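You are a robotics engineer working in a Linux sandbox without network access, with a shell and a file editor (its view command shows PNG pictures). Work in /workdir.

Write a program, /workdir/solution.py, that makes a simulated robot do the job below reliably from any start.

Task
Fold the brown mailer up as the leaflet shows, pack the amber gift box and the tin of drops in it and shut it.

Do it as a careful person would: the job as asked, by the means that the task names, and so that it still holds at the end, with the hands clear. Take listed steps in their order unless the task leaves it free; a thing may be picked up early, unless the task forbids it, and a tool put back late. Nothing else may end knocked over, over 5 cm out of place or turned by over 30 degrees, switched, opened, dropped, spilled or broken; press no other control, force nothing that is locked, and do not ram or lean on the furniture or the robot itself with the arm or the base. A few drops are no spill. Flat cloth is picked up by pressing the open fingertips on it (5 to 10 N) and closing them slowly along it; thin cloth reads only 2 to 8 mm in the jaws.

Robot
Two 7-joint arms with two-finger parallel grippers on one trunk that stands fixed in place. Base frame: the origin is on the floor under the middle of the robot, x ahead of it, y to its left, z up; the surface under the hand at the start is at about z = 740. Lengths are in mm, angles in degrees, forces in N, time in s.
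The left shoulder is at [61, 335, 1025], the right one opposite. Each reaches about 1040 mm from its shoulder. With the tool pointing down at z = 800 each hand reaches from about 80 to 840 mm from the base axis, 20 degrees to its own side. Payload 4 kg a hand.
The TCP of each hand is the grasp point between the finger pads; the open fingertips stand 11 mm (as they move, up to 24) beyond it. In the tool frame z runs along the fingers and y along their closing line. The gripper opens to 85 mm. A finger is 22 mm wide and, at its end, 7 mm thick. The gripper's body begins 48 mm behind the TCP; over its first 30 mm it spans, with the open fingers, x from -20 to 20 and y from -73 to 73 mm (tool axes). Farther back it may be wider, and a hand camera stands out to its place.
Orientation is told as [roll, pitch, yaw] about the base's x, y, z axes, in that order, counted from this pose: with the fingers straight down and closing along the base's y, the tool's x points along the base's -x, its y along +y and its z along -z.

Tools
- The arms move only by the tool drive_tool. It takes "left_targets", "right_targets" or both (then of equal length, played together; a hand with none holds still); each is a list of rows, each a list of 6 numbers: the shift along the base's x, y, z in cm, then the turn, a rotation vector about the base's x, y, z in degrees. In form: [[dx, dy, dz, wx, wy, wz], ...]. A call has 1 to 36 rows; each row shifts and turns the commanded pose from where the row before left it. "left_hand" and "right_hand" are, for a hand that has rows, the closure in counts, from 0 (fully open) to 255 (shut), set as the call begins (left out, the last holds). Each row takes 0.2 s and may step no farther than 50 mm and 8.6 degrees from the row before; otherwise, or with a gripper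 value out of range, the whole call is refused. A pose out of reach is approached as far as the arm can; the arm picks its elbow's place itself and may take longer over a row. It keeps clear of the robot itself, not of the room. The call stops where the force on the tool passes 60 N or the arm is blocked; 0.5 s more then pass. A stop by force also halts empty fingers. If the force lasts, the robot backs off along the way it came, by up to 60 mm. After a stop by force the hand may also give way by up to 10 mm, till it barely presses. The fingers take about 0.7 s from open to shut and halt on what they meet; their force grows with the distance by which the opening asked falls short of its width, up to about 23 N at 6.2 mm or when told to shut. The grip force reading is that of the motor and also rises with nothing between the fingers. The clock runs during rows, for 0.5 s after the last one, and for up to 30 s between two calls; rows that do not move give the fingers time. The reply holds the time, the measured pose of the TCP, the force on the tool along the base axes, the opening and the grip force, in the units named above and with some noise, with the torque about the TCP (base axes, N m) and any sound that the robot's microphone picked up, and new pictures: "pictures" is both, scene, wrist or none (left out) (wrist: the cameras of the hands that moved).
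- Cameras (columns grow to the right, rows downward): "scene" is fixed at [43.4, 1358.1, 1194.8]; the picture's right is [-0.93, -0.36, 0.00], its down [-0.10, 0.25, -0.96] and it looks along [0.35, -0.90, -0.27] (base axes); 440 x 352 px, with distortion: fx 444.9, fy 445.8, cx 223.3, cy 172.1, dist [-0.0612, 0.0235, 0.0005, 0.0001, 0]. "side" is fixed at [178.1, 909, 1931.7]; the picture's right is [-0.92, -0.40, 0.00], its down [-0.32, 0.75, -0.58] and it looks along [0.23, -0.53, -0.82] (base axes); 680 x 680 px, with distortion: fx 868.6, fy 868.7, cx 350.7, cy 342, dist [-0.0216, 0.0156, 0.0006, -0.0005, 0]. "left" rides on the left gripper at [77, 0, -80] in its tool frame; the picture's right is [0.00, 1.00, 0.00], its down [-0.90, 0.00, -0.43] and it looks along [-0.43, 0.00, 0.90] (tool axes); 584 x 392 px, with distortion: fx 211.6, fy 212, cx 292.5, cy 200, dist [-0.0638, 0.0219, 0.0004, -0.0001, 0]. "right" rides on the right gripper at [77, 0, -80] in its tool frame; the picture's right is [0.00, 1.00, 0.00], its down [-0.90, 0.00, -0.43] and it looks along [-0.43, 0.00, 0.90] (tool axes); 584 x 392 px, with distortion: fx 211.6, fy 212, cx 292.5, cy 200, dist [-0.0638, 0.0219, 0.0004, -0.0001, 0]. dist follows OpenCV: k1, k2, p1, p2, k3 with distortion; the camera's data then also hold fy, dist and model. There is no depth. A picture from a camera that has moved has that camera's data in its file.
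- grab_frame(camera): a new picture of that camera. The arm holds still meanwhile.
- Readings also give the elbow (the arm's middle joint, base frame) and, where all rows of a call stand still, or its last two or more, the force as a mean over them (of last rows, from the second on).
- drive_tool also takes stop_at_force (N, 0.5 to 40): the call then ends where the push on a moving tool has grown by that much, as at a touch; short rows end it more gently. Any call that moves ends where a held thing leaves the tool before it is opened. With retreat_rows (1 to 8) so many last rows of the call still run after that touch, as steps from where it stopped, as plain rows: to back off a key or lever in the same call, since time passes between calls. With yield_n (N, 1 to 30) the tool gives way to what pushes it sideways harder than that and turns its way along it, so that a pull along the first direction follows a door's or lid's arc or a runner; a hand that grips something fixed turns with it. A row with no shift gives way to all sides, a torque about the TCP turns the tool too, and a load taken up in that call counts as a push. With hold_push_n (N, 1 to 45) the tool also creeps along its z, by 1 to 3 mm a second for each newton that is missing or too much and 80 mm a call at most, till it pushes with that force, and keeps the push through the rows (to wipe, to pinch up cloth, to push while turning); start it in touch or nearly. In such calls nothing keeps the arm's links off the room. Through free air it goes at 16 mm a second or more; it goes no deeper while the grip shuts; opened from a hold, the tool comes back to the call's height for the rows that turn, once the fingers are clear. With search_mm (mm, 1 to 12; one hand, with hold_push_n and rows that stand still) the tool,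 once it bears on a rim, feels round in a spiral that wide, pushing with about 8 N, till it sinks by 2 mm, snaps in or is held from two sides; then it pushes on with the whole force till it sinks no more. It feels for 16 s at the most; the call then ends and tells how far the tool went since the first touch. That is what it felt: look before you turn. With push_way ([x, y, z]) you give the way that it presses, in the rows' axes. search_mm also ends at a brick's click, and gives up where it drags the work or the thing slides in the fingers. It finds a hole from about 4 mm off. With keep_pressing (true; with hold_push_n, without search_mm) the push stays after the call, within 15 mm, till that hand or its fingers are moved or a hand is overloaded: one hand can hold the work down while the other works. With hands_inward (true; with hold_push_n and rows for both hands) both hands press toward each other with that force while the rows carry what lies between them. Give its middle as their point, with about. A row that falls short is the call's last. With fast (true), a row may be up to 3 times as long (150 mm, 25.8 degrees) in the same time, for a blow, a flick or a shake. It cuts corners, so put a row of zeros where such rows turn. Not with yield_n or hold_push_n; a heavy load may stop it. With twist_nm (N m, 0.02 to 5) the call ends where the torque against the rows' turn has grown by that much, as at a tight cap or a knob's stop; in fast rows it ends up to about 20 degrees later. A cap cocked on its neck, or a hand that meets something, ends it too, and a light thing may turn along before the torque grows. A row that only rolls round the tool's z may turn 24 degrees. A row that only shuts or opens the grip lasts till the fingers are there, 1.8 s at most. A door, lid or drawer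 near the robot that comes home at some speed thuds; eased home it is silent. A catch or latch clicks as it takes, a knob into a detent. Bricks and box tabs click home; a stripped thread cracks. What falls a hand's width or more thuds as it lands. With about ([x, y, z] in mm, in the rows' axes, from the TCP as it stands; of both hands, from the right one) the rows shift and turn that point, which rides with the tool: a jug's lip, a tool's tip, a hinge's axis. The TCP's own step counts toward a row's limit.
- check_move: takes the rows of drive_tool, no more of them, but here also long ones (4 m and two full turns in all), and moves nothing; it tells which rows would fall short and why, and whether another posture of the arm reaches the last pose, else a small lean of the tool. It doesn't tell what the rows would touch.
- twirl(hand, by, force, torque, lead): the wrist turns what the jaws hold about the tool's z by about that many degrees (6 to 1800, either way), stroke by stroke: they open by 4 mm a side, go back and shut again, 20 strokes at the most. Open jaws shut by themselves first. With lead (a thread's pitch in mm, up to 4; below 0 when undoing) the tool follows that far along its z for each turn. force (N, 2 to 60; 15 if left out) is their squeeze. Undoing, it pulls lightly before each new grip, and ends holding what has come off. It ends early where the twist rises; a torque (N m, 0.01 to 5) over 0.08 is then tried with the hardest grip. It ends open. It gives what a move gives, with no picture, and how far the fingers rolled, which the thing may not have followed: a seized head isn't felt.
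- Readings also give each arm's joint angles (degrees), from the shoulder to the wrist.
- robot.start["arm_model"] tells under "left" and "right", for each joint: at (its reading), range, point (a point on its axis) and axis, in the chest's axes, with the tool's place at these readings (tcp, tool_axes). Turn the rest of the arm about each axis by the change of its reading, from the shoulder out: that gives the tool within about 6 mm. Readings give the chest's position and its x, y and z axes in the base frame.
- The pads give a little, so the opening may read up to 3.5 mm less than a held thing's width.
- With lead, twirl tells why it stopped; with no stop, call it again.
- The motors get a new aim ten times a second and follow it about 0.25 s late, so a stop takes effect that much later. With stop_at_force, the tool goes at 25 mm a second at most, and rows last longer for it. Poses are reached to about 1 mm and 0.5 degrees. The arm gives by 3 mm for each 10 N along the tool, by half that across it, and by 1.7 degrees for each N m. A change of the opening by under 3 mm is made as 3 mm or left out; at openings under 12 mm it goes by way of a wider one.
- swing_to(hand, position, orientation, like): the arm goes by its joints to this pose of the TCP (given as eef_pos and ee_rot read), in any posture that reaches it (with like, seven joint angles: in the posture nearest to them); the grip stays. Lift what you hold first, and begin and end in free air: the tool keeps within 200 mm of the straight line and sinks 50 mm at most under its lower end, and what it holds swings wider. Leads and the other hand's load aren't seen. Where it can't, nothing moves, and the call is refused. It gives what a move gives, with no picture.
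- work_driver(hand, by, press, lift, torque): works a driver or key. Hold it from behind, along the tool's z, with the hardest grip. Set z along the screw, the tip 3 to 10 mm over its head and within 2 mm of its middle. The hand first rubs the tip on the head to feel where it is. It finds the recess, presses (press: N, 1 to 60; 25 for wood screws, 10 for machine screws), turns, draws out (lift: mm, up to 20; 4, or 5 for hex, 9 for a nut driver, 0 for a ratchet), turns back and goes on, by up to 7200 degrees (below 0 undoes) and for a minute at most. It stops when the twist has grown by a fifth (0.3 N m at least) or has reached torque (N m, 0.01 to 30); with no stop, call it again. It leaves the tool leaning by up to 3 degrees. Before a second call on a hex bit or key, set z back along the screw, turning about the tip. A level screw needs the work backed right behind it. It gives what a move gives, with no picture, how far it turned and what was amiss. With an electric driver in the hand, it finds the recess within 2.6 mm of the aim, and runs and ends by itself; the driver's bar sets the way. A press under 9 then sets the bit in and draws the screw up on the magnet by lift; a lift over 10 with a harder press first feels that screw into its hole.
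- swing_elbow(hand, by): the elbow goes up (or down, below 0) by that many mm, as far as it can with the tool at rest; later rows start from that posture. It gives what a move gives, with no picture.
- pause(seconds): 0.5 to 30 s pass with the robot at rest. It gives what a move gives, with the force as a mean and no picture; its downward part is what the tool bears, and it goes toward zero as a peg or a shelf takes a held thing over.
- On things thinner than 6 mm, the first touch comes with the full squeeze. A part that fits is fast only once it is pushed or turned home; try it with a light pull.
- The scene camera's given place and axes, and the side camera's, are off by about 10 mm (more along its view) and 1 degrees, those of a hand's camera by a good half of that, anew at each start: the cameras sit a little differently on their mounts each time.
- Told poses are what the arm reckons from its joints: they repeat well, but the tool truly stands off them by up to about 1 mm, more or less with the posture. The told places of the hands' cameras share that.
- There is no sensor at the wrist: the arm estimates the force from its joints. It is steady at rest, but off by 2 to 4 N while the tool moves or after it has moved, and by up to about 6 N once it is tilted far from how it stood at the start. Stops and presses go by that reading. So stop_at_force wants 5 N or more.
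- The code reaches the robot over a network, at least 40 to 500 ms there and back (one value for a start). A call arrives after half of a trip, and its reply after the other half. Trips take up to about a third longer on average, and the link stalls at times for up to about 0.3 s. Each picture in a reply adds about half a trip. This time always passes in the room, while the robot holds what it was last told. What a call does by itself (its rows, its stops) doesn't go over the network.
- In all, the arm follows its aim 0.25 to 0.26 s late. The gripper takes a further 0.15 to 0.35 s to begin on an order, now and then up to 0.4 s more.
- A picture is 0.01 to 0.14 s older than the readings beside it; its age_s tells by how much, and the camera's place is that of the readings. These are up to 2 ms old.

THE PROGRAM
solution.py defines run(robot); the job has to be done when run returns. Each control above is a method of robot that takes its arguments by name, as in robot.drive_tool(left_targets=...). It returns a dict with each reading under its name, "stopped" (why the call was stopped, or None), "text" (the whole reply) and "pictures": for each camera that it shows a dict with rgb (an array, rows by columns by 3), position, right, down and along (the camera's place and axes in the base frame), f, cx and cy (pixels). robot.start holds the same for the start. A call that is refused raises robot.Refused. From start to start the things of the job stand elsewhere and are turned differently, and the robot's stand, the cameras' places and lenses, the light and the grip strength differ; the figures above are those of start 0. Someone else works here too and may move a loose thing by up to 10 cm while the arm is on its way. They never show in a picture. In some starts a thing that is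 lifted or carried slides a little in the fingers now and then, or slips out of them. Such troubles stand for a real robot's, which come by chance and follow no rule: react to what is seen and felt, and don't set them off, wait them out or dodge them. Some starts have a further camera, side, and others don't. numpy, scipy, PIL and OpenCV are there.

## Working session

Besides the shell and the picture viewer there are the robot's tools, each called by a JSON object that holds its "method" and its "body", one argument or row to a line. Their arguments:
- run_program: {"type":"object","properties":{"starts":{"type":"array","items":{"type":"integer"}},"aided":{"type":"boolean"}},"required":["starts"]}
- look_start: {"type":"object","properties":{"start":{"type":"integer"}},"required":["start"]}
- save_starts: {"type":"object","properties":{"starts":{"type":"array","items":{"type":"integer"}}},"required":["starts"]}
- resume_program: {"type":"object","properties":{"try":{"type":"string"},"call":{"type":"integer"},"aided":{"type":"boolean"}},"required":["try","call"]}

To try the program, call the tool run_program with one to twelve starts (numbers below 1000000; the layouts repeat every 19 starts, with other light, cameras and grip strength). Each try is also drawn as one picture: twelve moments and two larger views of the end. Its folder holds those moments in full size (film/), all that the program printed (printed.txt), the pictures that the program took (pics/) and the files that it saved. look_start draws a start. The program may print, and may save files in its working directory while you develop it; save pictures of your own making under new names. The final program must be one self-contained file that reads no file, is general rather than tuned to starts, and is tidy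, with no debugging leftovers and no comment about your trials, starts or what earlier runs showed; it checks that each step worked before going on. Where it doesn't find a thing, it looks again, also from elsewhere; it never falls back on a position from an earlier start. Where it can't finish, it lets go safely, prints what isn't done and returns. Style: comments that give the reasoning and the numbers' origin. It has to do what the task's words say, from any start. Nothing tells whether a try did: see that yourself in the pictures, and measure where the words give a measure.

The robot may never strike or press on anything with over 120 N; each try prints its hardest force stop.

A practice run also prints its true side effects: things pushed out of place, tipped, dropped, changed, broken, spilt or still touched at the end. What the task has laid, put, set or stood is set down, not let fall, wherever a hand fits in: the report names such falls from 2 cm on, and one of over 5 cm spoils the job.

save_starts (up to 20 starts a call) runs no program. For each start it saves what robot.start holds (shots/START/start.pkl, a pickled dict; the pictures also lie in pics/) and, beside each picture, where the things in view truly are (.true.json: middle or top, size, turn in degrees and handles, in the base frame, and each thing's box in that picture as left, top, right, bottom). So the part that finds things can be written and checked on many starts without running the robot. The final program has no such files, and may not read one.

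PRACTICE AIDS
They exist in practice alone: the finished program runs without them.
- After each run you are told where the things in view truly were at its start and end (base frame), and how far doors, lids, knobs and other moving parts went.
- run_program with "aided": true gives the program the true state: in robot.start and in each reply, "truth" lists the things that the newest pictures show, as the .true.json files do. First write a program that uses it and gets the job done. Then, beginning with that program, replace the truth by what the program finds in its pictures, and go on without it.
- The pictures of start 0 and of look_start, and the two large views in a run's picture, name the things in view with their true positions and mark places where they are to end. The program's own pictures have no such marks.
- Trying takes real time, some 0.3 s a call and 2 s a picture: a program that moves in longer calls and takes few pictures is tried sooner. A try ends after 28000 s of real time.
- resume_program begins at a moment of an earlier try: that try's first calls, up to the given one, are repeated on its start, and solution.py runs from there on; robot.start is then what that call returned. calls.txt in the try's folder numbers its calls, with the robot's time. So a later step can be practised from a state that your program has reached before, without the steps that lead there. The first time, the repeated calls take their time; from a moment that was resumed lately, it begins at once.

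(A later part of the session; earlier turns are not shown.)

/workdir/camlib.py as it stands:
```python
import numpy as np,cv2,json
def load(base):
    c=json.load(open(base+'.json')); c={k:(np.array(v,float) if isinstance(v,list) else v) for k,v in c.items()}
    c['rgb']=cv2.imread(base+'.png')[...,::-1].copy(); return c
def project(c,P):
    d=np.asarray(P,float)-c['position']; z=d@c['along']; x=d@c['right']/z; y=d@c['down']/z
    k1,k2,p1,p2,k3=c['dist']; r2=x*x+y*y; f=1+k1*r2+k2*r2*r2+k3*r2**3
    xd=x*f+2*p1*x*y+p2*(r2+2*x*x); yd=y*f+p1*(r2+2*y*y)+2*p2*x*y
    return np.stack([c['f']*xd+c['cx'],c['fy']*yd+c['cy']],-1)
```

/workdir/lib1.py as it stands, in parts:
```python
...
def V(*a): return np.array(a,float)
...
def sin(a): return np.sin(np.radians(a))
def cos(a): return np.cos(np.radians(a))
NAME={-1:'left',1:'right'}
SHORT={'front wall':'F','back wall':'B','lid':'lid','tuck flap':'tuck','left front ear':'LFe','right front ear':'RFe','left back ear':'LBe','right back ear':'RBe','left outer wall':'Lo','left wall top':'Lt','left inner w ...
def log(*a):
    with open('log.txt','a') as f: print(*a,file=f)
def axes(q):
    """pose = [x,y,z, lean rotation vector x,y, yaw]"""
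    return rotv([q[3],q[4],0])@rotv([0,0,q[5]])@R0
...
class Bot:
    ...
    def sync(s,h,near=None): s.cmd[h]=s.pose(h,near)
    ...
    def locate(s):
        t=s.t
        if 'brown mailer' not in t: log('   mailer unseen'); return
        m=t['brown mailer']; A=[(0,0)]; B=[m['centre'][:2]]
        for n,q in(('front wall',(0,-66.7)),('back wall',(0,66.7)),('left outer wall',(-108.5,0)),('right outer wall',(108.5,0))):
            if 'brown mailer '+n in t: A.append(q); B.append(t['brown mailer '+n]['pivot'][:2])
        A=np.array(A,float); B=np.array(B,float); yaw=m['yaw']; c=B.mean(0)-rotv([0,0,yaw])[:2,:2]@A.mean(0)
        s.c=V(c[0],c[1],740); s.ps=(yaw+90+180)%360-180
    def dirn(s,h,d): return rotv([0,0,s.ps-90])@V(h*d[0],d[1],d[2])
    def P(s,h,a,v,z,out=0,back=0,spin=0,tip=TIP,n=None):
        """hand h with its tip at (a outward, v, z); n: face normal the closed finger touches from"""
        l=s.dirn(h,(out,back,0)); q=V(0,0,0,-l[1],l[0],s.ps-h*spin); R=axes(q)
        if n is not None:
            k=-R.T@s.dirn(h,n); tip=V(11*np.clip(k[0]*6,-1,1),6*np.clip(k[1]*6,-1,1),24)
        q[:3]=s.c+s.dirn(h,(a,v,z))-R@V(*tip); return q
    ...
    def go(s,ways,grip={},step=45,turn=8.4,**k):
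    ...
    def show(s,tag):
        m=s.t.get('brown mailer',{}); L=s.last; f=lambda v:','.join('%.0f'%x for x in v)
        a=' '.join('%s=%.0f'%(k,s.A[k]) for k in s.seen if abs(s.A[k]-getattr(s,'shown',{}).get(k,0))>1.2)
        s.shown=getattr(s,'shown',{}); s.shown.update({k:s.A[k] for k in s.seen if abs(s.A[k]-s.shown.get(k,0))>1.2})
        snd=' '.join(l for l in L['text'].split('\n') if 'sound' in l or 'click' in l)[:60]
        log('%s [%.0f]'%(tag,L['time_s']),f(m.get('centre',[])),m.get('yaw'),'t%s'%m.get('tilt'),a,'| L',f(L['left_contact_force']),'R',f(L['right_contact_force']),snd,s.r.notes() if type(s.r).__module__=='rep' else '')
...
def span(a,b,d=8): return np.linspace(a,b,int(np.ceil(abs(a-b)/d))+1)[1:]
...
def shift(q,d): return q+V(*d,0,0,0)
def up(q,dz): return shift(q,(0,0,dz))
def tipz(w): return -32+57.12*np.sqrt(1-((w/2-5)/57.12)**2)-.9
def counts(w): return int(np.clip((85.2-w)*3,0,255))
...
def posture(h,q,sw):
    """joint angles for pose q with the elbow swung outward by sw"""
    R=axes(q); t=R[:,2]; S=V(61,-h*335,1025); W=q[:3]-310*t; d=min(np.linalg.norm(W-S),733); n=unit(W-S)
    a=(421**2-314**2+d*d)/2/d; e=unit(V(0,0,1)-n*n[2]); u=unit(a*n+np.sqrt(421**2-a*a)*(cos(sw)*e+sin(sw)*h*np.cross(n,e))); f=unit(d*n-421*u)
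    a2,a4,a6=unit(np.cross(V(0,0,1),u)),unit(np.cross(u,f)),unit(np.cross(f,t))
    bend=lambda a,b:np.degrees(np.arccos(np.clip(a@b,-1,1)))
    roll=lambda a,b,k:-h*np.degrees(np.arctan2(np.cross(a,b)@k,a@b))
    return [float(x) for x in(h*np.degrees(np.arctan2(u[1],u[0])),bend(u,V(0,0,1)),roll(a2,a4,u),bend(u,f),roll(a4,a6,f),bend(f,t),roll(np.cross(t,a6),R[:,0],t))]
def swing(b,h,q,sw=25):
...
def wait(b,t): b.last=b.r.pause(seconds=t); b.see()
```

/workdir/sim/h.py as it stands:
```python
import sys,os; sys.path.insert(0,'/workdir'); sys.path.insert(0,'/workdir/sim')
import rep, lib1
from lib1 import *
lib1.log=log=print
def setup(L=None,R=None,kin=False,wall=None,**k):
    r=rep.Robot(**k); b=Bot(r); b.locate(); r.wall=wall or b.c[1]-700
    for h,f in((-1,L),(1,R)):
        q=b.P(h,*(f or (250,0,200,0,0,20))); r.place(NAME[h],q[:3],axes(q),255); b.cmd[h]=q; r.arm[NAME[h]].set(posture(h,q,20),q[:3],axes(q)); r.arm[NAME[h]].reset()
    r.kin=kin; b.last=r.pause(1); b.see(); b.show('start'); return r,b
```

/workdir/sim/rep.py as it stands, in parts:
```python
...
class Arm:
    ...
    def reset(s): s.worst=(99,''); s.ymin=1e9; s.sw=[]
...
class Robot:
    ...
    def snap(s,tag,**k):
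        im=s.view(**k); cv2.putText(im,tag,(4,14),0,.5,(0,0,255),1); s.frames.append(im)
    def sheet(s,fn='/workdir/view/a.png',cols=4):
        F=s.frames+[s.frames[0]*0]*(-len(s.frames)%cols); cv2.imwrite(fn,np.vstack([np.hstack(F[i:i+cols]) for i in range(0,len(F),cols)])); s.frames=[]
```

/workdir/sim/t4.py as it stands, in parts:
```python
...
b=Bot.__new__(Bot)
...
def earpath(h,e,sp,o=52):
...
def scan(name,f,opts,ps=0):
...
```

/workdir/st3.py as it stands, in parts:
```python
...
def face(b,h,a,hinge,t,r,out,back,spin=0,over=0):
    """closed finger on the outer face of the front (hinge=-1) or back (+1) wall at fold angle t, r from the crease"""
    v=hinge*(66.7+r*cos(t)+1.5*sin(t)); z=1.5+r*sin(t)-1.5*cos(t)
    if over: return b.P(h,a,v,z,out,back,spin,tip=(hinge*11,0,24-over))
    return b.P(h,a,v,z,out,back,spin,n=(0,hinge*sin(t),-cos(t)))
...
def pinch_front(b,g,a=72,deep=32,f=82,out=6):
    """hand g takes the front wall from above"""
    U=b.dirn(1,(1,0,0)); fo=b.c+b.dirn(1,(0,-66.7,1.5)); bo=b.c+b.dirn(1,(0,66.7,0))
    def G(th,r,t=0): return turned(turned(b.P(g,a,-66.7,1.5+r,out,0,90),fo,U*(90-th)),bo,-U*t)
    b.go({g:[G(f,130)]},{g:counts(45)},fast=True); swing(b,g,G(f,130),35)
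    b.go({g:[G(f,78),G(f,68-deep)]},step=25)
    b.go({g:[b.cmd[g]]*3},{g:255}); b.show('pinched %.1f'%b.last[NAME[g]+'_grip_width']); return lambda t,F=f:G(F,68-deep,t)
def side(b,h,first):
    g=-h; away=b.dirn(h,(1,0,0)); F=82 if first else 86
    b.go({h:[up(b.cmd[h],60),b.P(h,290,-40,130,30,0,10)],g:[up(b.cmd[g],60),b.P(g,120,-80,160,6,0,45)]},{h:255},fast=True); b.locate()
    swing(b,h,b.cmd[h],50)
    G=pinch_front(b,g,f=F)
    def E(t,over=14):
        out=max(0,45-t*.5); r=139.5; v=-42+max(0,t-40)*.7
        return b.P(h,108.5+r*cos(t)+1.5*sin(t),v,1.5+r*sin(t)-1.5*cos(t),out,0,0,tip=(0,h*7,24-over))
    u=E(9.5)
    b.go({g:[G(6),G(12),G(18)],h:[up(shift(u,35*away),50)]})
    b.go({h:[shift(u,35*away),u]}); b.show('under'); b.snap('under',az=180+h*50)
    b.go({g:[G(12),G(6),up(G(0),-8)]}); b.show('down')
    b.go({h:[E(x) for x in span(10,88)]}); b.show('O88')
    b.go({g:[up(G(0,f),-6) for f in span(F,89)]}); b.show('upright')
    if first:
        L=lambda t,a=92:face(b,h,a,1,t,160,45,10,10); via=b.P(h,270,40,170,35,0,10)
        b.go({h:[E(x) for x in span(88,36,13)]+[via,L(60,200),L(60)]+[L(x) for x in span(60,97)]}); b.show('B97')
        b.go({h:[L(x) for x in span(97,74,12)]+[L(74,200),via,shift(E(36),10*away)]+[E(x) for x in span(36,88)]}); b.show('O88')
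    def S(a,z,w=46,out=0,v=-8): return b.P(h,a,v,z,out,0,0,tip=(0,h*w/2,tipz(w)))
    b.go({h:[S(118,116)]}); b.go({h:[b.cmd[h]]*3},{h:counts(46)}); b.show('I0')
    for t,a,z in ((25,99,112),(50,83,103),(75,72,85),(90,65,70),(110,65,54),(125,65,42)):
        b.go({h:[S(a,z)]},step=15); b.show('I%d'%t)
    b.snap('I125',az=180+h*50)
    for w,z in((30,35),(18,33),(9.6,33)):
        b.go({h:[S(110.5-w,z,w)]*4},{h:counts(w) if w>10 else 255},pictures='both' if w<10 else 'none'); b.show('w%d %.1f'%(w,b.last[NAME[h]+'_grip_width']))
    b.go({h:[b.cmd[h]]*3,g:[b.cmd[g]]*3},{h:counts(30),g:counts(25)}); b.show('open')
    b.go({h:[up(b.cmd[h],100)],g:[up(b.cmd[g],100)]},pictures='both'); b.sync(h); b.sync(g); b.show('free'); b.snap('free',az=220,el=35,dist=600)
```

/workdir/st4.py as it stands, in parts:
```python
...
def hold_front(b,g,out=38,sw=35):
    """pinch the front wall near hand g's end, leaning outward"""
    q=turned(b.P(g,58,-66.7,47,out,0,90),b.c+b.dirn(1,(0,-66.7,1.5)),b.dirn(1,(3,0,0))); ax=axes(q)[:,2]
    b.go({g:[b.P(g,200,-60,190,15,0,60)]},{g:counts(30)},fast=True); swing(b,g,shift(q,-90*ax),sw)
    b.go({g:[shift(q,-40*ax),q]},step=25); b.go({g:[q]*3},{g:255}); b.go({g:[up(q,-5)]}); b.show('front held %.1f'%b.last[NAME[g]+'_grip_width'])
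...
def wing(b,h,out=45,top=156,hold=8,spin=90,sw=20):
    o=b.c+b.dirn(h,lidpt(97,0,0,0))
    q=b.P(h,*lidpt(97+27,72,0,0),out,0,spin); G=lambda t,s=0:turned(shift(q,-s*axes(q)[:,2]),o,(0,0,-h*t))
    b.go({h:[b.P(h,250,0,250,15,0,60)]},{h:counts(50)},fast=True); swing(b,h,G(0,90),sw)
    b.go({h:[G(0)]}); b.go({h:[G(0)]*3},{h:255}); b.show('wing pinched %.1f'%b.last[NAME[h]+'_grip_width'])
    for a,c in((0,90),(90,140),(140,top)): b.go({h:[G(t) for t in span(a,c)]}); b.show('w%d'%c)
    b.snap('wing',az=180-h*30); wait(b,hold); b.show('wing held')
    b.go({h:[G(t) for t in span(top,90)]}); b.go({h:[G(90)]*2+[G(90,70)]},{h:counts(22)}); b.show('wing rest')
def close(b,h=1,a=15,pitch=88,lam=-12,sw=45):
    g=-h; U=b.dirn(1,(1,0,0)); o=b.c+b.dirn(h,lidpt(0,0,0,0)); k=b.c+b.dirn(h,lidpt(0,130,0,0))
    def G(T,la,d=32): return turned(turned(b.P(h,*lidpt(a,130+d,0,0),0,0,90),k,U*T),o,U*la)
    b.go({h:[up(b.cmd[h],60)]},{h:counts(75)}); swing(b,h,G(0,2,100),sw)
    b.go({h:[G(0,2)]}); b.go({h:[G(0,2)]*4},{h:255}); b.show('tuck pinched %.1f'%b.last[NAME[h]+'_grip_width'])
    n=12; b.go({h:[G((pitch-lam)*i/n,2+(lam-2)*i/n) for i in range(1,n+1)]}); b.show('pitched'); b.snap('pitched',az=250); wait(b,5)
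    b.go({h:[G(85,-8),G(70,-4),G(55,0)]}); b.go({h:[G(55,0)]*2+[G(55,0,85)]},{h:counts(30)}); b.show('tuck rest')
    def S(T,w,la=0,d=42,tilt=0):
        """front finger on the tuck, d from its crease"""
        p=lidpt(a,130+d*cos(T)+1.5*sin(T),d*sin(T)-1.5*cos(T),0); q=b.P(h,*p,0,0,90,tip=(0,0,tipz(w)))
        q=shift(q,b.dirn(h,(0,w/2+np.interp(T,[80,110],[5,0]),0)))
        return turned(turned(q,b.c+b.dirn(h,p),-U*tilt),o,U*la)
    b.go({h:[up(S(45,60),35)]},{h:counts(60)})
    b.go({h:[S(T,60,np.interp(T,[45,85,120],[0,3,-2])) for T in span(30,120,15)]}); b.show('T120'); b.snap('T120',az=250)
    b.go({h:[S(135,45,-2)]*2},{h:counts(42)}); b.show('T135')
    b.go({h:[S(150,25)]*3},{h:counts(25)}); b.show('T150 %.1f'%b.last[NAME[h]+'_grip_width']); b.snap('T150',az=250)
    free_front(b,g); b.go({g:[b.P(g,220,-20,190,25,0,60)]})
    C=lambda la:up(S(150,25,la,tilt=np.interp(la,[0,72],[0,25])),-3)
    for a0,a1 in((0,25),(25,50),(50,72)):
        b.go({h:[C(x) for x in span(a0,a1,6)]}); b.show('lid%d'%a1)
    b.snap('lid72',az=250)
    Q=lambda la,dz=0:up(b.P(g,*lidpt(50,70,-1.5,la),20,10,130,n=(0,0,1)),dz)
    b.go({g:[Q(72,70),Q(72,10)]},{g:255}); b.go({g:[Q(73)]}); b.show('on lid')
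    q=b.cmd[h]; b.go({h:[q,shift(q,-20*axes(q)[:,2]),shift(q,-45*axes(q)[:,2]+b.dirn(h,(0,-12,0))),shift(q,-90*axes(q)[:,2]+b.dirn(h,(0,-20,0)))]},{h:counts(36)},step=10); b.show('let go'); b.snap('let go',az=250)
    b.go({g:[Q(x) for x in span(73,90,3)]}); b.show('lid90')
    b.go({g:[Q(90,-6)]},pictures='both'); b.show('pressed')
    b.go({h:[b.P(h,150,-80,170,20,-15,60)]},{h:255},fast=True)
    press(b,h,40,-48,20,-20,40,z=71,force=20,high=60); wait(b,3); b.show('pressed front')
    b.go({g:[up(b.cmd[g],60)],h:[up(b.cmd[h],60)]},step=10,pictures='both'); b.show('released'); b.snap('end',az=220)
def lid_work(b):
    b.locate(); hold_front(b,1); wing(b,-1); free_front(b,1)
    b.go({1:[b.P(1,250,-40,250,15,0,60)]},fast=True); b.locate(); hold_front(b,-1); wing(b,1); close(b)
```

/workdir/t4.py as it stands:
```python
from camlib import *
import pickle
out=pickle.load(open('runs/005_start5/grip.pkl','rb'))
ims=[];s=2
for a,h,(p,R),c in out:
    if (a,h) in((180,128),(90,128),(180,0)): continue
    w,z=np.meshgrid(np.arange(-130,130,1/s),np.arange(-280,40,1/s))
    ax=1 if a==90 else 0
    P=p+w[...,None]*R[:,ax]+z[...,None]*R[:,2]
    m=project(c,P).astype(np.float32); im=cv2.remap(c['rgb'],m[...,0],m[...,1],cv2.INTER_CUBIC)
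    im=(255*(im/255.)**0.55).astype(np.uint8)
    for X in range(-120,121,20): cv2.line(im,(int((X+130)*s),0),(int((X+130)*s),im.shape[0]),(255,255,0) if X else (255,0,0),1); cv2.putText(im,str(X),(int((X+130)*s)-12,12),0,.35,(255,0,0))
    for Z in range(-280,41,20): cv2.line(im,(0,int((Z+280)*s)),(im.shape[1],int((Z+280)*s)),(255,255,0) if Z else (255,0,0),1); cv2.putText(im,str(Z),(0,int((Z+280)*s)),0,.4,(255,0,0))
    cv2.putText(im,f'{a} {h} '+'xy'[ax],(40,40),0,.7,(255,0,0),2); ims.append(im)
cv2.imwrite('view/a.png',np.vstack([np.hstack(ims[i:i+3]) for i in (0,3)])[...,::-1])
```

```bash
cd /workdir/sim && cat > t5.py <<'E'
from t4 import *
def test2(h,path,sw):
    A=rep.Arm(None,h); A.set(posture(h,path[0],sw),path[0][:3],axes(path[0])); A.reset()
    for q in path[1:]: A.ik(q[:3],axes(q))
    return A
for sp in(0,10,20,35):
  for x,y,wall in((440,10,-700),(510,10,-700),(440,190,-520),(510,190,-520)):
    b.c=V(x,y,740); b.ps=0; out=[]
    for sw in(-20,-10,0,10,20,30,40,50):
        A=test2(1,earpath(1,1,sp),sw); out.append('%d:%s%.0f/%.0f'%(sw,A.worst[1][:2],A.worst[0],A.ymin-wall))
    print(sp,x,y,*out)
E
python3 t5.py
```

```text
0 440 10 -20:j421/254 -10:j421/254 0:j422/253 10:fa-99/190 20:j423/172 30:j716/137 40:j78/101 50:j7-5/72
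0 510 10 -20:j628/254 -10:j728/254 0:j725/254 10:j720/235 20:j716/196 30:j711/158 40:j75/125 50:j7-6/98
0 440 190 -20:j431/254 -10:j731/246 0:j728/179 10:fa-99/115 20:j717/106 30:j710/59 40:j71/31 50:j7-3/12
0 510 190 -20:j721/254 -10:j719/244 0:j716/193 10:j713/162 20:j78/122 30:j73/81 40:j7-4/52 50:j7-3/30
10 440 10 -20:j421/253 -10:j421/253 0:j422/251 10:fa-99/199 20:j713/173 30:j75/136 40:j7-2/99 50:j7-3/71
10 510 10 -20:j720/253 -10:j718/253 0:j714/253 10:j710/234 20:j75/195 30:j70/157 40:j7-13/124 50:j7-3/97
10 440 190 -20:j722/253 -10:j720/245 0:j717/177 10:fa-99/100 20:j77/110 30:j7-1/58 40:j7-9/30 50:j77/11
10 510 190 -20:j710/253 -10:j79/243 0:j76/191 10:j72/161 20:j7-2/120 30:j7-18/80 40:j7-5/51 50:j77/28
20 440 10 -20:j421/252 -10:j718/252 0:j714/250 10:fa-99/179 20:j72/173 30:j7-21/134 40:j7-6/98 50:j77/70
20 510 10 -20:j710/252 -10:j77/252 0:j74/252 10:j7-0/233 20:j7-31/194 30:j7-16/156 40:j7-3/123 50:j77/96
20 440 190 -20:j712/252 -10:j710/245 0:j77/176 10:fa-99/71 20:j7-4/108 30:j7-16/55 40:j72/28 50:j717/9
20 510 190 -20:j70/252 -10:j7-2/243 0:j7-4/191 10:j7-41/159 20:j7-23/118 30:j7-8/78 40:j75/49 50:j717/27
35 440 10 -20:j77/251 -10:j74/251 0:j7-1/248 10:fa-99/212 20:j7-27/179 30:j7-6/132 40:j79/96 50:j722/68
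35 510 10 -20:j7-42/251 -10:j7-42/251 0:j7-40/251 10:j7-31/232 20:j7-15/192 30:j7-1/154 40:j711/121 50:j722/94
35 440 190 -20:j7-3/251 -10:j7-5/246 0:j7-54/177 10:fa-99/-49 20:j7-26/104 30:j7-1/52 40:j716/26 50:j732/8
35 510 190 -20:j7-28/251 -10:j7-29/243 0:j7-30/192 10:j7-23/157 20:j7-7/115 30:j77/76 40:j720/47 50:j732/25
```

```bash
cd /workdir/sim && cat > t5.py <<'E'
from t4 import *
def under(h,sp):
    def E(t,over=14):
        out=45-t*.3; r=139.5
        return b.P(h,108.5+r*cos(t)+1.5*sin(t),-42,1.5+r*sin(t)-1.5*cos(t),out,0,sp,tip=(0,h*7*cos(sp),24-over))
    u=E(9.5); away=b.dirn(h,(1,0,0))
    return [up(shift(u,35*away),50),shift(u,35*away),u]+[E(x) for x in span(10,88)]+[E(x) for x in span(88,36)]
def roll(h,o):
    def E(t,over=14):
        out=o*(1-(t-36)/52); r=139.5
        return b.P(h,108.5+r*cos(t)+1.5*sin(t),-8,1.5+r*sin(t)-1.5*cos(t),out,0,0,tip=(0,h*7,24-over))
    return [up(E(36),60)]+[E(x) for x in span(36,88)]+[b.P(h,80,-8,33,0,0,0)]
scan('under',under,[(180,),(160,)]); scan('roll',roll,[(10,),(20,)]); scan('bear',earpath,[(1,0),(1,-10)])
E
python3 t5.py
```

```text
under (180,) 0 R -10..20 -10..30 -10..10 -10..10 L -10..80 -10..80 -10..80 -10..80
under (160,) 0 R -10..20 -10..30 -10..10 -10..10 L -10..80 -10..80 -10..80 -10..80
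roll (10,) 0 R 10..80 10..80 -10..80 -10..80 L 10..80 10..80 -10..80 -10..80
roll (20,) 0 R 20..80 20..80 10..60 10..70 L 20..80 30..80 -10..80 -10..80
bear (1, 0) 0 R -10..40 -10..40 -10..20 -10..20 L -10..80 -10..80 -10..50 -10..50
bear (1, -10) 0 R -10..40 -10..40 -10..20 -10..20 L -10..50 -10..50 -10..50 -10..50
```

```bash
cd /workdir && python3 - <<'E'
s=open('st3.py').read()
a=s.index("def side(b,h,first):")
s=s[:a]+'''def side(b,h,first):
    g=-h; away=b.dirn(h,(1,0,0)); F=82 if first else 86
    b.go({h:[up(b.cmd[h],max(0,900-b.cmd[h][2]))],g:[up(b.cmd[g],max(0,900-b.cmd[g][2]))]},{h:255},fast=True); b.locate()
    def E(t,out,spin,v,over=14): return b.P(h,108.5+139.5*cos(t)+1.5*sin(t),v,1.5+139.5*sin(t)-1.5*cos(t),out,0,spin,tip=(0,h*7*cos(spin),24-over))
    A=lambda t:E(t,45-t*.3,180,-42); u=A(9.5); ready=up(shift(u,35*away),90)
    b.go({h:[V(*b.P(h,270,-42,170)[:3],*b.cmd[h][3:])]},fast=True); swing(b,h,ready,0)
    G=pinch_front(b,g,f=F)
    b.go({g:[G(6),G(12),G(18)]})
    b.go({h:[shift(u,35*away),u]}); b.show('under'); b.snap('under',az=180+h*50)
    b.go({g:[G(12),G(6),up(G(0),-8)]}); b.show('down')
    b.go({h:[A(x) for x in span(10,88)]}); b.show('O88')
    b.go({g:[up(G(0,f),-6) for f in span(F,89)]}); b.show('upright')
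    via=b.P(h,280,-10,170,35,0,180)
    b.go({h:[A(x) for x in span(88,36,13)]+[via]}); b.show('O rest')
    if first:
        L=lambda t,a=88:face(b,h,a,1,t,160,45,10,180)
        b.go({h:[L(58,220),L(58)]+[L(x) for x in span(58,90.5)]}); b.show('B push')
        b.go({h:[L(70),L(70,220),via]}); b.show('B rest')
    R=lambda t:E(t,15*(88-t)/52,0,-8)
    swing(b,h,up(shift(R(36),25*away),90),30)
    b.go({h:[shift(R(36),10*away)]+[R(x) for x in span(36,88)]}); b.show('O88')
    def S(a,z,w=46,out=0,v=-8): return b.P(h,a,v,z,out,0,0,tip=(0,h*w/2,tipz(w)))
    b.go({h:[S(118,116)]}); b.go({h:[b.cmd[h]]*3},{h:counts(46)}); b.show('I0')
    for t,a,z in ((25,99,112),(50,83,103),(75,72,85),(90,65,70),(110,65,54),(125,65,42)):
        b.go({h:[S(a,z)]},step=15); b.show('I%d'%t)
    b.snap('I125',az=180+h*50)
    for w,z in((30,35),(18,33),(9.6,33)):
        b.go({h:[S(110.5-w,z,w)]*4},{h:counts(w) if w>10 else 255},pictures='both' if w<10 else 'none'); b.show('w%d %.1f'%(w,b.last[NAME[h]+'_grip_width']))
    b.go({h:[b.cmd[h]]*3,g:[b.cmd[g]]*3},{h:counts(30),g:counts(25)}); b.show('open')
    b.go({h:[up(b.cmd[h],100)],g:[up(b.cmd[g],100)]},pictures='both'); b.sync(h); b.sync(g); b.show('free'); b.snap('free',az=220,el=35,dist=600)
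'''
s=s.replace("b.go({g:[G(f,130)]},{g:counts(45)},fast=True); swing(b,g,G(f,130),35)","b.go({g:[V(*G(f,150)[:3],*b.cmd[g][3:])]},{g:counts(45)},fast=True); swing(b,g,G(f,130),30)")
open('st3.py','w').write(s)
s=open('st4.py').read()
s=s.replace("b.go({g:[b.P(g,200,-60,190,15,0,60)]},{g:counts(30)},fast=True); swing","b.go({g:[V(*b.P(g,200,-66,230)[:3],*b.cmd[g][3:])]},{g:counts(30)},fast=True); swing")
s=s.replace("b.go({h:[b.P(h,250,0,250,15,0,60)]},{h:counts(50)},fast=True); swing","b.go({h:[V(*b.P(h,230,0,230)[:3],*b.cmd[h][3:])]},{h:counts(50)},fast=True); swing")
s=s.replace("b.go({1:[b.P(1,250,-40,250,15,0,60)]},fast=True); b.locate(); hold_front","b.go({1:[V(*b.P(1,230,-40,230)[:3],*b.cmd[1][3:])]},fast=True); b.locate(); hold_front")
s=s.replace("def close(b,h=1,a=15,","def close(b,h=1,a=40,").replace("b.P(g,58,-66.7,47,out,0,90)","b.P(g,60,-66.7,49,out,0,90)")
open('st4.py','w').write(s)
E
cat > sim/t3.py <<'E'
from h import *
exec(open('/workdir/st3.py').read()); exec(open('/workdir/st4.py').read())
A={'B':(74,151),'F':(78,144),'lid':(6,22),**{k:(87,171) for k in('LFe','RFe','LBe','RBe')}}
r,b=setup((35,-5,80,15,0,0),(240,-40,130,15,0,0),pose=(516,0,-90),angles=A,kin='k' in sys.argv)
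side(b,-1,1); side(b,1,0); lid_work(b); r.sheet()
E
cd sim; time python3 -W ignore t3.py 2>&1 | sed 's/ L[FB]e~L[oit]:[0-9]*//g; s/ R[FB]e~R[oit]:[0-9]*//g' | cut -c1-230; grep -n . ../runs/023_start24/calls.txt | awk '$2>184 && $2<192'
```

```text
start [1] 516,0,741 -90.0 t0 F=78 B=76 LFe=87 RFe=87 LBe=87 RBe=87 | L -0,-0,-0 R -0,0,-0  
pinched 2.9 [11] 516,-0,742 -90.0 t0 F=82 | L -0,-0,-0 R 0,-0,1   !! l j7=174 sw19..21
under [13] 519,-0,762 -90.0 t18  | L 0,-0,0 R -0,-0,0  
down [14] 518,0,741 -90.2 t0 Lo=6 Lt=3 Li=3 | L -0,1,-1 R 2,0,16  L:padp~Li:2
O88 [17] 518,0,741 -90.1 t0 LFe=89 LBe=89 Lo=86 Lt=4 | L -0,1,-1 R 1,-0,16  L:padp~Li:3
upright [17] 517,-0,741 -90.1 t0 F=89 | L -0,1,-1 R 0,-0,11  L:padp~Li:1
O rest [19] 516,0,741 -90.0 t0 Lo=39 Lt=1 Li=1 | L 0,-0,0 R -0,-0,11  L:padp~Li:1
B push [22] 516,0,742 -90.0 t0 B=90 | L 0,0,-0 R -1,-0,11  L:knucklem~Lw:1 L:padm~lid:1
B rest [25] 516,0,741 -90.0 t0  | L -0,0,-0 R -1,-0,11  
O88 [30] 516,0,741 -90.0 t0 Lo=84 Lt=3 Li=3 | L 0,2,1 R -0,0,11  L:padm~Li:2
I0 [31] 516,0,741 -90.1 t0 Lo=87 | L 0,1,-1 R -1,0,11  L:padm~Li:2
I25 [32] 516,0,741 -90.2 t0 LBe=90 Lo=90 Lt=11 Li=9 | L 0,5,2 R -1,-0,11  L:padm~Li:6
I50 [33] 516,-0,741 -90.2 t0 Lt=36 Li=8 | L 0,4,2 R -1,-0,11  L:padm~Li:6
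I75 [34] 516,-0,741 -90.2 t0 Lt=65 | L 1,3,3 R -0,-0,11  L:padm~Li:5
I90 [35] 516,-0,741 -90.2 t0 Lt=84 | L 0,2,4 R -0,-0,11  L:padm~Li:4
I110 [36] 516,-0,741 -90.2 t0 Lt=104 | L 0,1,5 R -0,-0,11  L:padm~Li:5
I125 [37] 516,-0,741 -90.2 t0 Lt=105 Li=19 | L 0,-0,5 R 0,-0,11  L:padm~Li:6
w30 30.8 [38] 516,-0,741 -90.1 t0 Li=42 | L 0,-1,5 R -0,-0,11  L:padp~Lo:13 L:padm~Li:8
w18 19.1 [39] 516,-0,741 -90.1 t0 Lt=103 Li=61 | L 0,-2,5 R 0,-0,10  L:padp~Lo:14 L:padm~Li:6
w9 9.1 [40] 516,-1,741 -90.1 t0 Lt=90 Li=90 | L -0,-1,5 R 1,-1,10  sound: click L:padp~Lo:21 L:padm~Li:22
open [42] 517,-1,741 -90.1 t0 F=86 | L 0,0,-0 R -0,-0,-0 
free [43] 517,-1,741 -90.1 t0  | L 0,-0,0 R 0,0,0 
pinched 2.9 [51] 517,-0,741 -90.1 t0 B=89 | L -0,-0,0 R 0,-0,0 
under [54] 520,-0,762 -90.1 t18 B=86 | L -0,0,0 R -0,0,0 
down [55] 519,-1,741 -89.9 t0 Ro=6 Rt=3 Ri=3 | L 1,-0,16 R -0,-1,-1 
O88 [57] 518,-1,741 -90.1 t0 B=83 RFe=90 RBe=89 Ro=86 | L 0,0,16 R 0,-1,-0 
upright [58] 517,-1,741 -90.0 t0 F=89 | L 0,0,11 R -0,-1,0 
O rest [60] 516,-1,741 -90.1 t0 Ro=40 Rt=1 Ri=1 | L -0,0,11 R 0,0,0 
O88 [65] 516,-1,741 -90.1 t0 Ro=84 Rt=3 Ri=3 | L -0,0,11 R 0,-1,1 
I0 [67] 516,-1,741 -90.0 t0 Ro=87 | L -0,0,11 R 0,-1,-0 
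I25 [67] 517,-0,741 -89.9 t0 Ro=90 Rt=10 Ri=9 | L 0,0,11 R 1,-5,2 
I50 [68] 517,-0,741 -89.9 t0 Rt=36 | L 0,1,11 R 1,-4,2 
I75 [69] 517,-0,741 -89.9 t0 Rt=65 Ri=7 | L -0,1,11 R 1,-2,3 
I90 [70] 517,0,741 -89.8 t0 Rt=85 | L 0,1,11 R 0,-2,4 
I110 [71] 517,0,741 -89.8 t0 Rt=96 Ri=16 | L 0,1,11 R 0,-1,6 
I125 [72] 517,0,741 -89.8 t0 Ri=29 | L -0,1,11 R 0,0,5 
w30 30.7 [73] 517,0,741 -89.8 t0 B=85 Rt=102 Ri=44 | L -0,1,11 R 0,2,5  R:padm~Ro:13
w18 19.1 [74] 517,0,741 -89.7 t0 Ri=61 | L 0,1,11 R 0,2,5  R:padm~Ro:13
w9 9.1 [76] 517,0,741 -89.8 t0 Rt=90 Ri=90 | L 0,1,11 R -0,1,5  sound: click R:padm~Ro:21
open [77] 518,0,741 -89.8 t0 F=86 | L -0,0,-0 R 0,-0,-0 
free [78] 518,1,741 -89.5 t0  | L 0,-0,0 R 0,-0,0 
front held 2.8 [84] 518,1,741 -89.5 t0  | L -0,-0,0 R -0,-2,10 
wing pinched 2.8 [88] 518,1,741 -89.5 t0 B=89 | L 1,0,-0 R -1,-1,9  L:padm~Lw:24 L:padp~Lw:23
w90 [93] 518,1,741 -89.4 t0 Lw=90 | L 0,1,0 R 0,-1,9  L:padp~Lw:29 L:padm~Lw:31
w140 [96] 518,1,741 -89.5 t0 Lw=140 | L 0,2,-0 R -0,-1,9  L:padp~Lw:25 L:padm~Lw:27
w156 [98] 515,1,742 -87.6 t0 lid=-10 tuck=-6 Lw=144 | L 3,8,2 R -2,-6,10  L:padp~Lw:28 L:padm~Lw:24 L:couplerp~tuck:15
wing held [106] 514,0,742 -88.2 t0 tuck=-4 | L 2,5,1 R -3,-4,10  L:couplerp~tuck:12 L:padp~Lw:31 L:padm~Lw:26
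wing rest [111] 519,1,741 -89.4 t0 B=88 lid=0 tuck=-0 Lw=85 | L -0,-0,0 R 1,0,9  L:couplerp~tuck:6 L:padp~Lw:30 L:padm~Lw:31
front held 2.9 [120] 520,2,741 -88.9 t0  | L -1,2,9 R 0,0,-0 
wing pinched 2.8 [124] 519,1,741 -88.9 t0 B=90 | L -1,1,9 R 0,-0,-0  R:padp~Rw:24 R:padm~Rw:23
w90 [129] 520,1,742 -89.0 t0 Rw=90 | L 0,1,9 R 0,-1,-0  R:padp~Rw:33 R:padm~Rw:31
w140 [132] 520,1,742 -89.0 t0 Rw=140 | L 0,1,9 R 0,-1,-0  R:padp~Rw:31 R:padm~Rw:29
w156 [134] 516,1,742 -91.2 t0 B=88 lid=-8 tuck=-5 Rw=144 | L -2,6,10 R 3,-8,2  R:padp~Rw:26 R:padm~Rw:28 R:couplerm~tuck:15
wing held [142] 515,2,741 -90.7 t0 tuck=-4 | L -4,4,10 R 2,-4,1  R:couplerm~tuck:12 R:padp~Rw:25 R:padm~Rw:29
wing rest [147] 520,2,741 -89.0 t0 lid=1 tuck=-0 Rw=85 | L 1,-0,8 R -0,-0,0  R:couplerm~tuck:5 R:padp~Rw:29 R:padm~Rw:29
tuck pinched 2.8 [152] 520,1,741 -89.0 t0 B=90 | L 0,-0,8 R 0,0,0  R:padp~tuck:22 R:padm~tuck:22
pitched [155] 521,2,741 -88.7 t0 B=83 lid=-1 tuck=95 | L 2,-0,8 R -1,1,2  R:padp~tuck:34 R:padm~tuck:34 !! NEAR -5mm L:cam/R:cam x1
tuck rest [163] 521,2,741 -89.1 t0 B=89 lid=1 tuck=50 | L 2,0,8 R -0,-0,0  R:padp~tuck:35 R:padm~tuck:28 !! NEAR -3mm L:cam/R:cam x1
T120 [167] 521,3,741 -88.5 t0 lid=6 tuck=117 | L 1,2,8 R -2,3,7  R:padm~tuck:9 B~Lt:0 B~Rt:0
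T135 [167] 521,4,741 -88.6 t0 B=84 lid=4 tuck=129 | L 0,3,8 R -1,1,5  R:padm~tuck:8
T150 26.3 [169] 521,4,741 -88.5 t0 B=87 tuck=144 | L 0,3,8 R -1,1,6  R:padp~lid:8 R:padm~tuck:6
lid25 [174] 523,6,741 -88.8 t0 B=91 lid=23 tuck=146 | L 0,0,0 R 1,2,7  R:padp~lid:9 R:padm~tuck:7 B~Lt:3 B~Rt:3
lid50 [175] 522,7,741 -88.7 t0 lid=49 Lw=88 Rw=88 | L -0,0,0 R -1,2,6  B~Lt:2 B~Rt:3 R:padp~lid:11 R:padm~tuck:6 Li~Lw:2 Ri~Rw:2
lid72 [177] 526,6,741 -88.6 t0 lid=72 tuck=145 | L -0,-0,0 R -1,1,4  B~Lt:2 B~Rt:2 R:padp~lid:11 R:padm~tuck:6 Li~Lw:1 Ri~Rw:1
on lid [180] 526,7,741 -88.7 t0  | L -0,-0,2 R -1,1,2  B~Lt:1 B~Rt:1 R:padp~lid:10 R:padm~tuck:7 Li~Lw:0 Ri~Rw:1 L:padm~lid:3
let go [183] 531,9,741 -81.9 t0 F=83 tuck=97 | L -0,2,4 R -0,-0,-0  B~Lt:2 B~Rt:2 L:padm~lid:7 R:padm~tuck:5 Ri~Rw:1 R:padp~lid:4 Li~Lw:1 F~tuck:1
lid90 [185] 531,10,741 -81.9 t0 lid=88 tuck=90 | L -0,1,3 R -0,0,0  F~tuck:2 B~Lt:2 B~Rt:2 L:padm~lid:5 Li~Lw:1 Ri~Rw:1
pressed [186] 531,11,741 -81.9 t0 lid=91 tuck=89 | L -0,4,10 R -0,-0,0  B~Lt:2 B~Rt:2 L:padm~lid:11 Li~Lw:1 Ri~Rw:1 base~tuck:5 F~tuck:1
pressed front [195] 531,11,741 -82.1 t0  | L -0,2,9 R -2,-1,20  base~tuck:23 B~Lt:2 B~Rt:2 L:padm~lid:11 Li~Lw:1 Ri~Rw:1 F~tuck:1 R:padm~lid:20
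released [197] 531,11,741 -82.0 t0 lid=83 tuck=94 | L -0,-0,0 R 0,0,0  base~tuck:10 F~tuck:1 B~Lt:1 B~Rt:1 R:padm~lid:10 Li~Lw:1 Ri~Rw:1
78:78 186.0 s drive_tool
79:79 187.2 s drive_tool
80:80 189.8 s drive_tool
real	1m32.116s
user	1m32.184s
sys	0m0.084s
```

```bash
cd /workdir && sed -i 's/def close(b,h=1,a=40,/def close(b,h=1,a=15,/; s/lidpt(a,130+d,0,0),0,0,90),k,U\*T)/lidpt(60,130+d,0,0),0,0,90),k,U*T)/' st4.py && sed -i 's/lidpt(50,70,-1.5,la),20,10,130/lidpt(25,62,-1.5,la),20,15,150/' st4.py && cd sim && sed -i 's/^side(b,-1,1); side(b,1,0); lid_work/lid_work/; s/^A=.*/A={"B":(88,151),"F":(88,144),"lid":(6,40),**{k:(90,171) for k in("LFe","RFe","LBe","RBe")},**{k:(90,100) for k in("Lo","Lt","Li","Ro","Rt","Ri")}}/' t3.py && python3 -W ignore t3.py 2>&1 | sed 's/ L[FB]e~L[oit]:[0-9]*//g; s/ R[FB]e~R[oit]:[0-9]*//g' | cut -c1-230 | tail -16; cd ..; ./mk st3.py st4.py <<'E'
def run(robot):
    import traceback
    b=Bot(robot); b.A={k:0 for k in SHORT.values()}; b.locate()
    try:
        side(b,-1,1); side(b,1,0); lid_work(b); wait(b,5); b.show('end')
    except Exception: log(traceback.format_exc()[-600:])
E
```

```text
wing rest [71] 517,1,741 -89.3 t0 B=85 lid=5 tuck=-1 Rw=85 | L 0,-0,8 R -0,-0,0  R:couplerm~tuck:5 R:padp~Rw:29 R:padm~Rw:28
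tuck pinched 2.7 [76] 517,1,741 -89.4 t0 B=86 lid=7 | L 0,-0,8 R 0,-0,0  R:padp~tuck:26 R:padm~tuck:27
pitched [79] 520,2,741 -88.9 t0 B=83 lid=-0 tuck=95 | L 2,-0,8 R -2,1,2  R:padp~tuck:36 R:padm~tuck:31 !! NEAR 12mm L:cam/R:cam x1
tuck rest [87] 519,1,741 -89.5 t0 B=84 lid=9 tuck=50 | L 2,0,8 R -0,-0,0  R:padp~tuck:36 R:padm~tuck:32 !! NEAR 13mm L:cam/R:cam x1
T120 [91] 520,3,741 -88.9 t0 B=83 lid=18 tuck=110 | L 2,1,8 R -3,2,9  R:padm~tuck:11
T135 [92] 519,3,741 -89.0 t0 lid=11 tuck=130 | L 2,2,7 R -2,1,5  R:padm~tuck:11
T150 26.3 [93] 519,2,741 -89.0 t0 tuck=143 | L 2,1,7 R -1,-0,5  R:padm~tuck:6 R:padp~lid:3
lid25 [98] 530,4,741 -89.2 t0 B=91 lid=29 tuck=142 | L 0,0,0 R 0,2,5  R:padp~lid:9 R:padm~tuck:6 B~Lt:2 B~Rt:2 Li~Lw:2 Ri~Rw:2
lid50 [99] 530,4,741 -89.1 t0 lid=53 tuck=139 Lw=88 Rw=88 | L 0,0,0 R -0,2,4  B~Lt:2 B~Rt:2 R:padp~lid:11 R:padm~tuck:7 Li~Lw:1 Ri~Rw:1
lid72 [101] 532,4,741 -89.1 t0 F=85 lid=74 tuck=137 | L -0,0,0 R -0,1,3  B~Lt:2 B~Rt:2 R:padp~lid:12 R:padm~tuck:7 Li~Lw:1 Ri~Rw:1
on lid [105] 532,4,741 -89.1 t0 lid=76 | L -0,-0,4 R -0,1,-1  B~Lt:2 B~Rt:2 R:padp~lid:10 R:padm~tuck:8 Li~Lw:1 Ri~Rw:1 L:padm~lid:5 !! NEAR 20mm L:padp/R:padp x1
let go [108] 535,5,741 -86.3 t0 F=83 tuck=97 | L 1,0,3 R -0,-0,-0  B~Lt:2 B~Rt:2 L:padm~lid:6 R:padm~tuck:4 Li~Lw:1 Ri~Rw:1 F~tuck:1
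lid90 [110] 534,6,741 -86.2 t0 lid=89 tuck=90 | L 1,1,3 R -0,0,-0  F~tuck:2 B~Lt:2 B~Rt:2 L:padm~lid:5 Li~Lw:1 Ri~Rw:1
pressed [110] 534,7,741 -86.2 t0 lid=91 tuck=89 | L 1,4,11 R -0,-0,-0  B~Lt:2 B~Rt:2 L:padm~lid:12 Ri~Rw:1 base~tuck:4 F~tuck:1 Li~Lw:1
pressed front [120] 534,6,741 -86.5 t0  | L 1,1,10 R -1,-3,20  base~tuck:24 F~tuck:3 B~Lt:2 B~Rt:2 L:padm~lid:12 Li~Lw:1 Ri~Rw:1 R:padm~lid:20 F~R:padm:2
released [122] 534,6,741 -86.6 t0 lid=86 tuck=92 | L -0,-0,0 R 0,0,0  base~tuck:11 F~tuck:1 F~R:padm:2 L:padm~lid:0 R:padm~lid:11 Li~Lw:1 Ri~Rw:1 B~Lt:1 B~Rt:1
```

{"method": "resume_program", "body": {
  "try": "023_start24",
  "call": 79,
  "aided": true
}}

```text
start 24: the program ran to its end; ended at 475 s after 123 calls; force stops 1, the hardest at 64 N; side effects: none; picture: runs/024_start24/film.png
truly, at the start (base frame, mm): brown mailer middle [431.0, -50.0, 741.0], turned -89.0 degrees; amber gift box middle [655.0, 203.0, 751.0], turned -127.0 degrees; brown mailer inside top [435.0, -50.0, 743.0], turned -89.0 degrees; tin of drops middle [607.0, -254.0, 750.0], turned -81.0 degrees; brown mailer right wall top middle [434.0, -229.0, 741.0], turned to 0.0 degrees (shut 90.0, open 0.0); brown mailer right inner wall middle [435.0, -266.0, 741.0], turned to 0.0 degrees (shut 90.0, open 0.0); brown mailer right back ear middle [533.0, -183.0, 741.0], turned to 0.0 degrees (shut 90.0, open 0.0); brown mailer right outer wall middle [434.0, -192.0, 741.0], turned to 0.0 degrees (shut 90.0, open 0.0); brown mailer right lid wing middle [634.0, -168.0, 741.0], turned to 0.0 degrees (shut 90.0, open 0.0); brown mailer right front ear middle [334.0, -186.0, 741.0], turned to -0.0 degrees (shut 90.0, open 0.0); brown mailer back wall middle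 [531.0, -48.0, 741.0], turned to -0.0 degrees (shut 90.0, open 0.0); brown mailer lid middle [630.0, -46.0, 741.0], turned to -0.0 degrees (shut 90.0, open 0.0); brown mailer front wall middle [331.0, -52.0, 741.0], turned to 0.0 degrees (shut 90.0, open 0.0); brown mailer tuck flap middle [726.0, -44.0, 741.0], turned to -0.0 degrees (shut 90.0, open 0.0); brown mailer left back ear middle [527.0, 87.0, 741.0], turned to 0.0 degrees (shut 90.0, open 0.0); brown mailer left outer wall middle [428.0, 93.0, 741.0], turned to 0.0 degrees (shut 90.0, open 0.0)
truly, at the end (base frame, mm): brown mailer middle [586.0, 0.0, 742.0], turned 35.0 degrees; amber gift box middle [692.0, 254.0, 751.0], turned -132.0 degrees; brown mailer inside top [584.0, 3.0, 743.0], turned 35.0 degrees; tin of drops middle [645.0, -448.0, 750.0], turned -101.0 degrees; brown mailer left inner wall middle [470.0, -82.0, 818.0], turned to 33.3 degrees (shut 90.0, open 0.0); brown mailer left wall top middle [454.0, -93.0, 787.0], turned to 53.7 degrees (shut 90.0, open 0.0); brown mailer left front ear middle [527.0, -100.0, 782.0], turned to 87.4 degrees (shut 90.0, open 0.0); brown mailer left back ear middle [463.0, -8.0, 786.0], turned to 89.9 degrees (shut 90.0, open 0.0); brown mailer left outer wall middle [476.0, -78.0, 763.0], turned to 38.5 degrees (shut 90.0, open 0.0); brown mailer left lid wing middle [401.0, 49.0, 849.0], turned to -0.4 degrees (shut 90.0, open 0.0); brown mailer front wall middle [630.0, -63.0, 774.0], turned to 72.2 degrees (shut 90.0, open 0.0); brown mailer back wall middle [535.0, 72.0, 768.0], turned to 50.9 degrees (shut 90.0, open 0.0); brown mailer lid middle [502.0, 119.0, 848.0], turned to 4.4 degrees (shut 90.0, open 0.0); brown mailer right front ear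 middle [700.0, 22.0, 782.0], turned to 87.3 degrees (shut 90.0, open 0.0); brown mailer tuck flap middle [470.0, 163.0, 926.0], turned to 0.6 degrees (shut 90.0, open 0.0); brown mailer right back ear middle [637.0, 114.0, 786.0], turned to 85.4 degrees (shut 90.0, open 0.0)
truly, parts that move: brown mailer right wall top turns from 90 (shut) to 0 (open) degrees: 0 at the start, -0.5 to 1.3 on the way, -0.2 at the end; brown mailer right inner wall turns from 90 (shut) to 0 (open) degrees: 0 at the start, 0 to 1.1 on the way, 0 at the end; brown mailer right back ear turns from 90 (shut) to 0 (open) degrees: 0 at the start, -38.4 to 170.3 on the way, 85.4 at the end; brown mailer right outer wall turns from 90 (shut) to 0 (open) degrees: 0 at the start, -0.3 to 3.5 on the way, 0 at the end; brown mailer right lid wing turns from 90 (shut) to 0 (open) degrees: 0 at the start, -0.6 to 0 on the way, -0.6 at the end; brown mailer right front ear turns from 90 (shut) to 0 (open) degrees: -0 at the start, -21.5 to 171.2 on the way, 87.3 at the end; brown mailer back wall turns from 90 (shut) to 0 (open) degrees: -0 at the start, -0 to 150.9 on the way, 50.9 at the end; brown mailer lid turns from 90 (shut) to 0 (open) degrees: -0 at the start, -0 to 20.4 on the way, 4.4 at the end
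```

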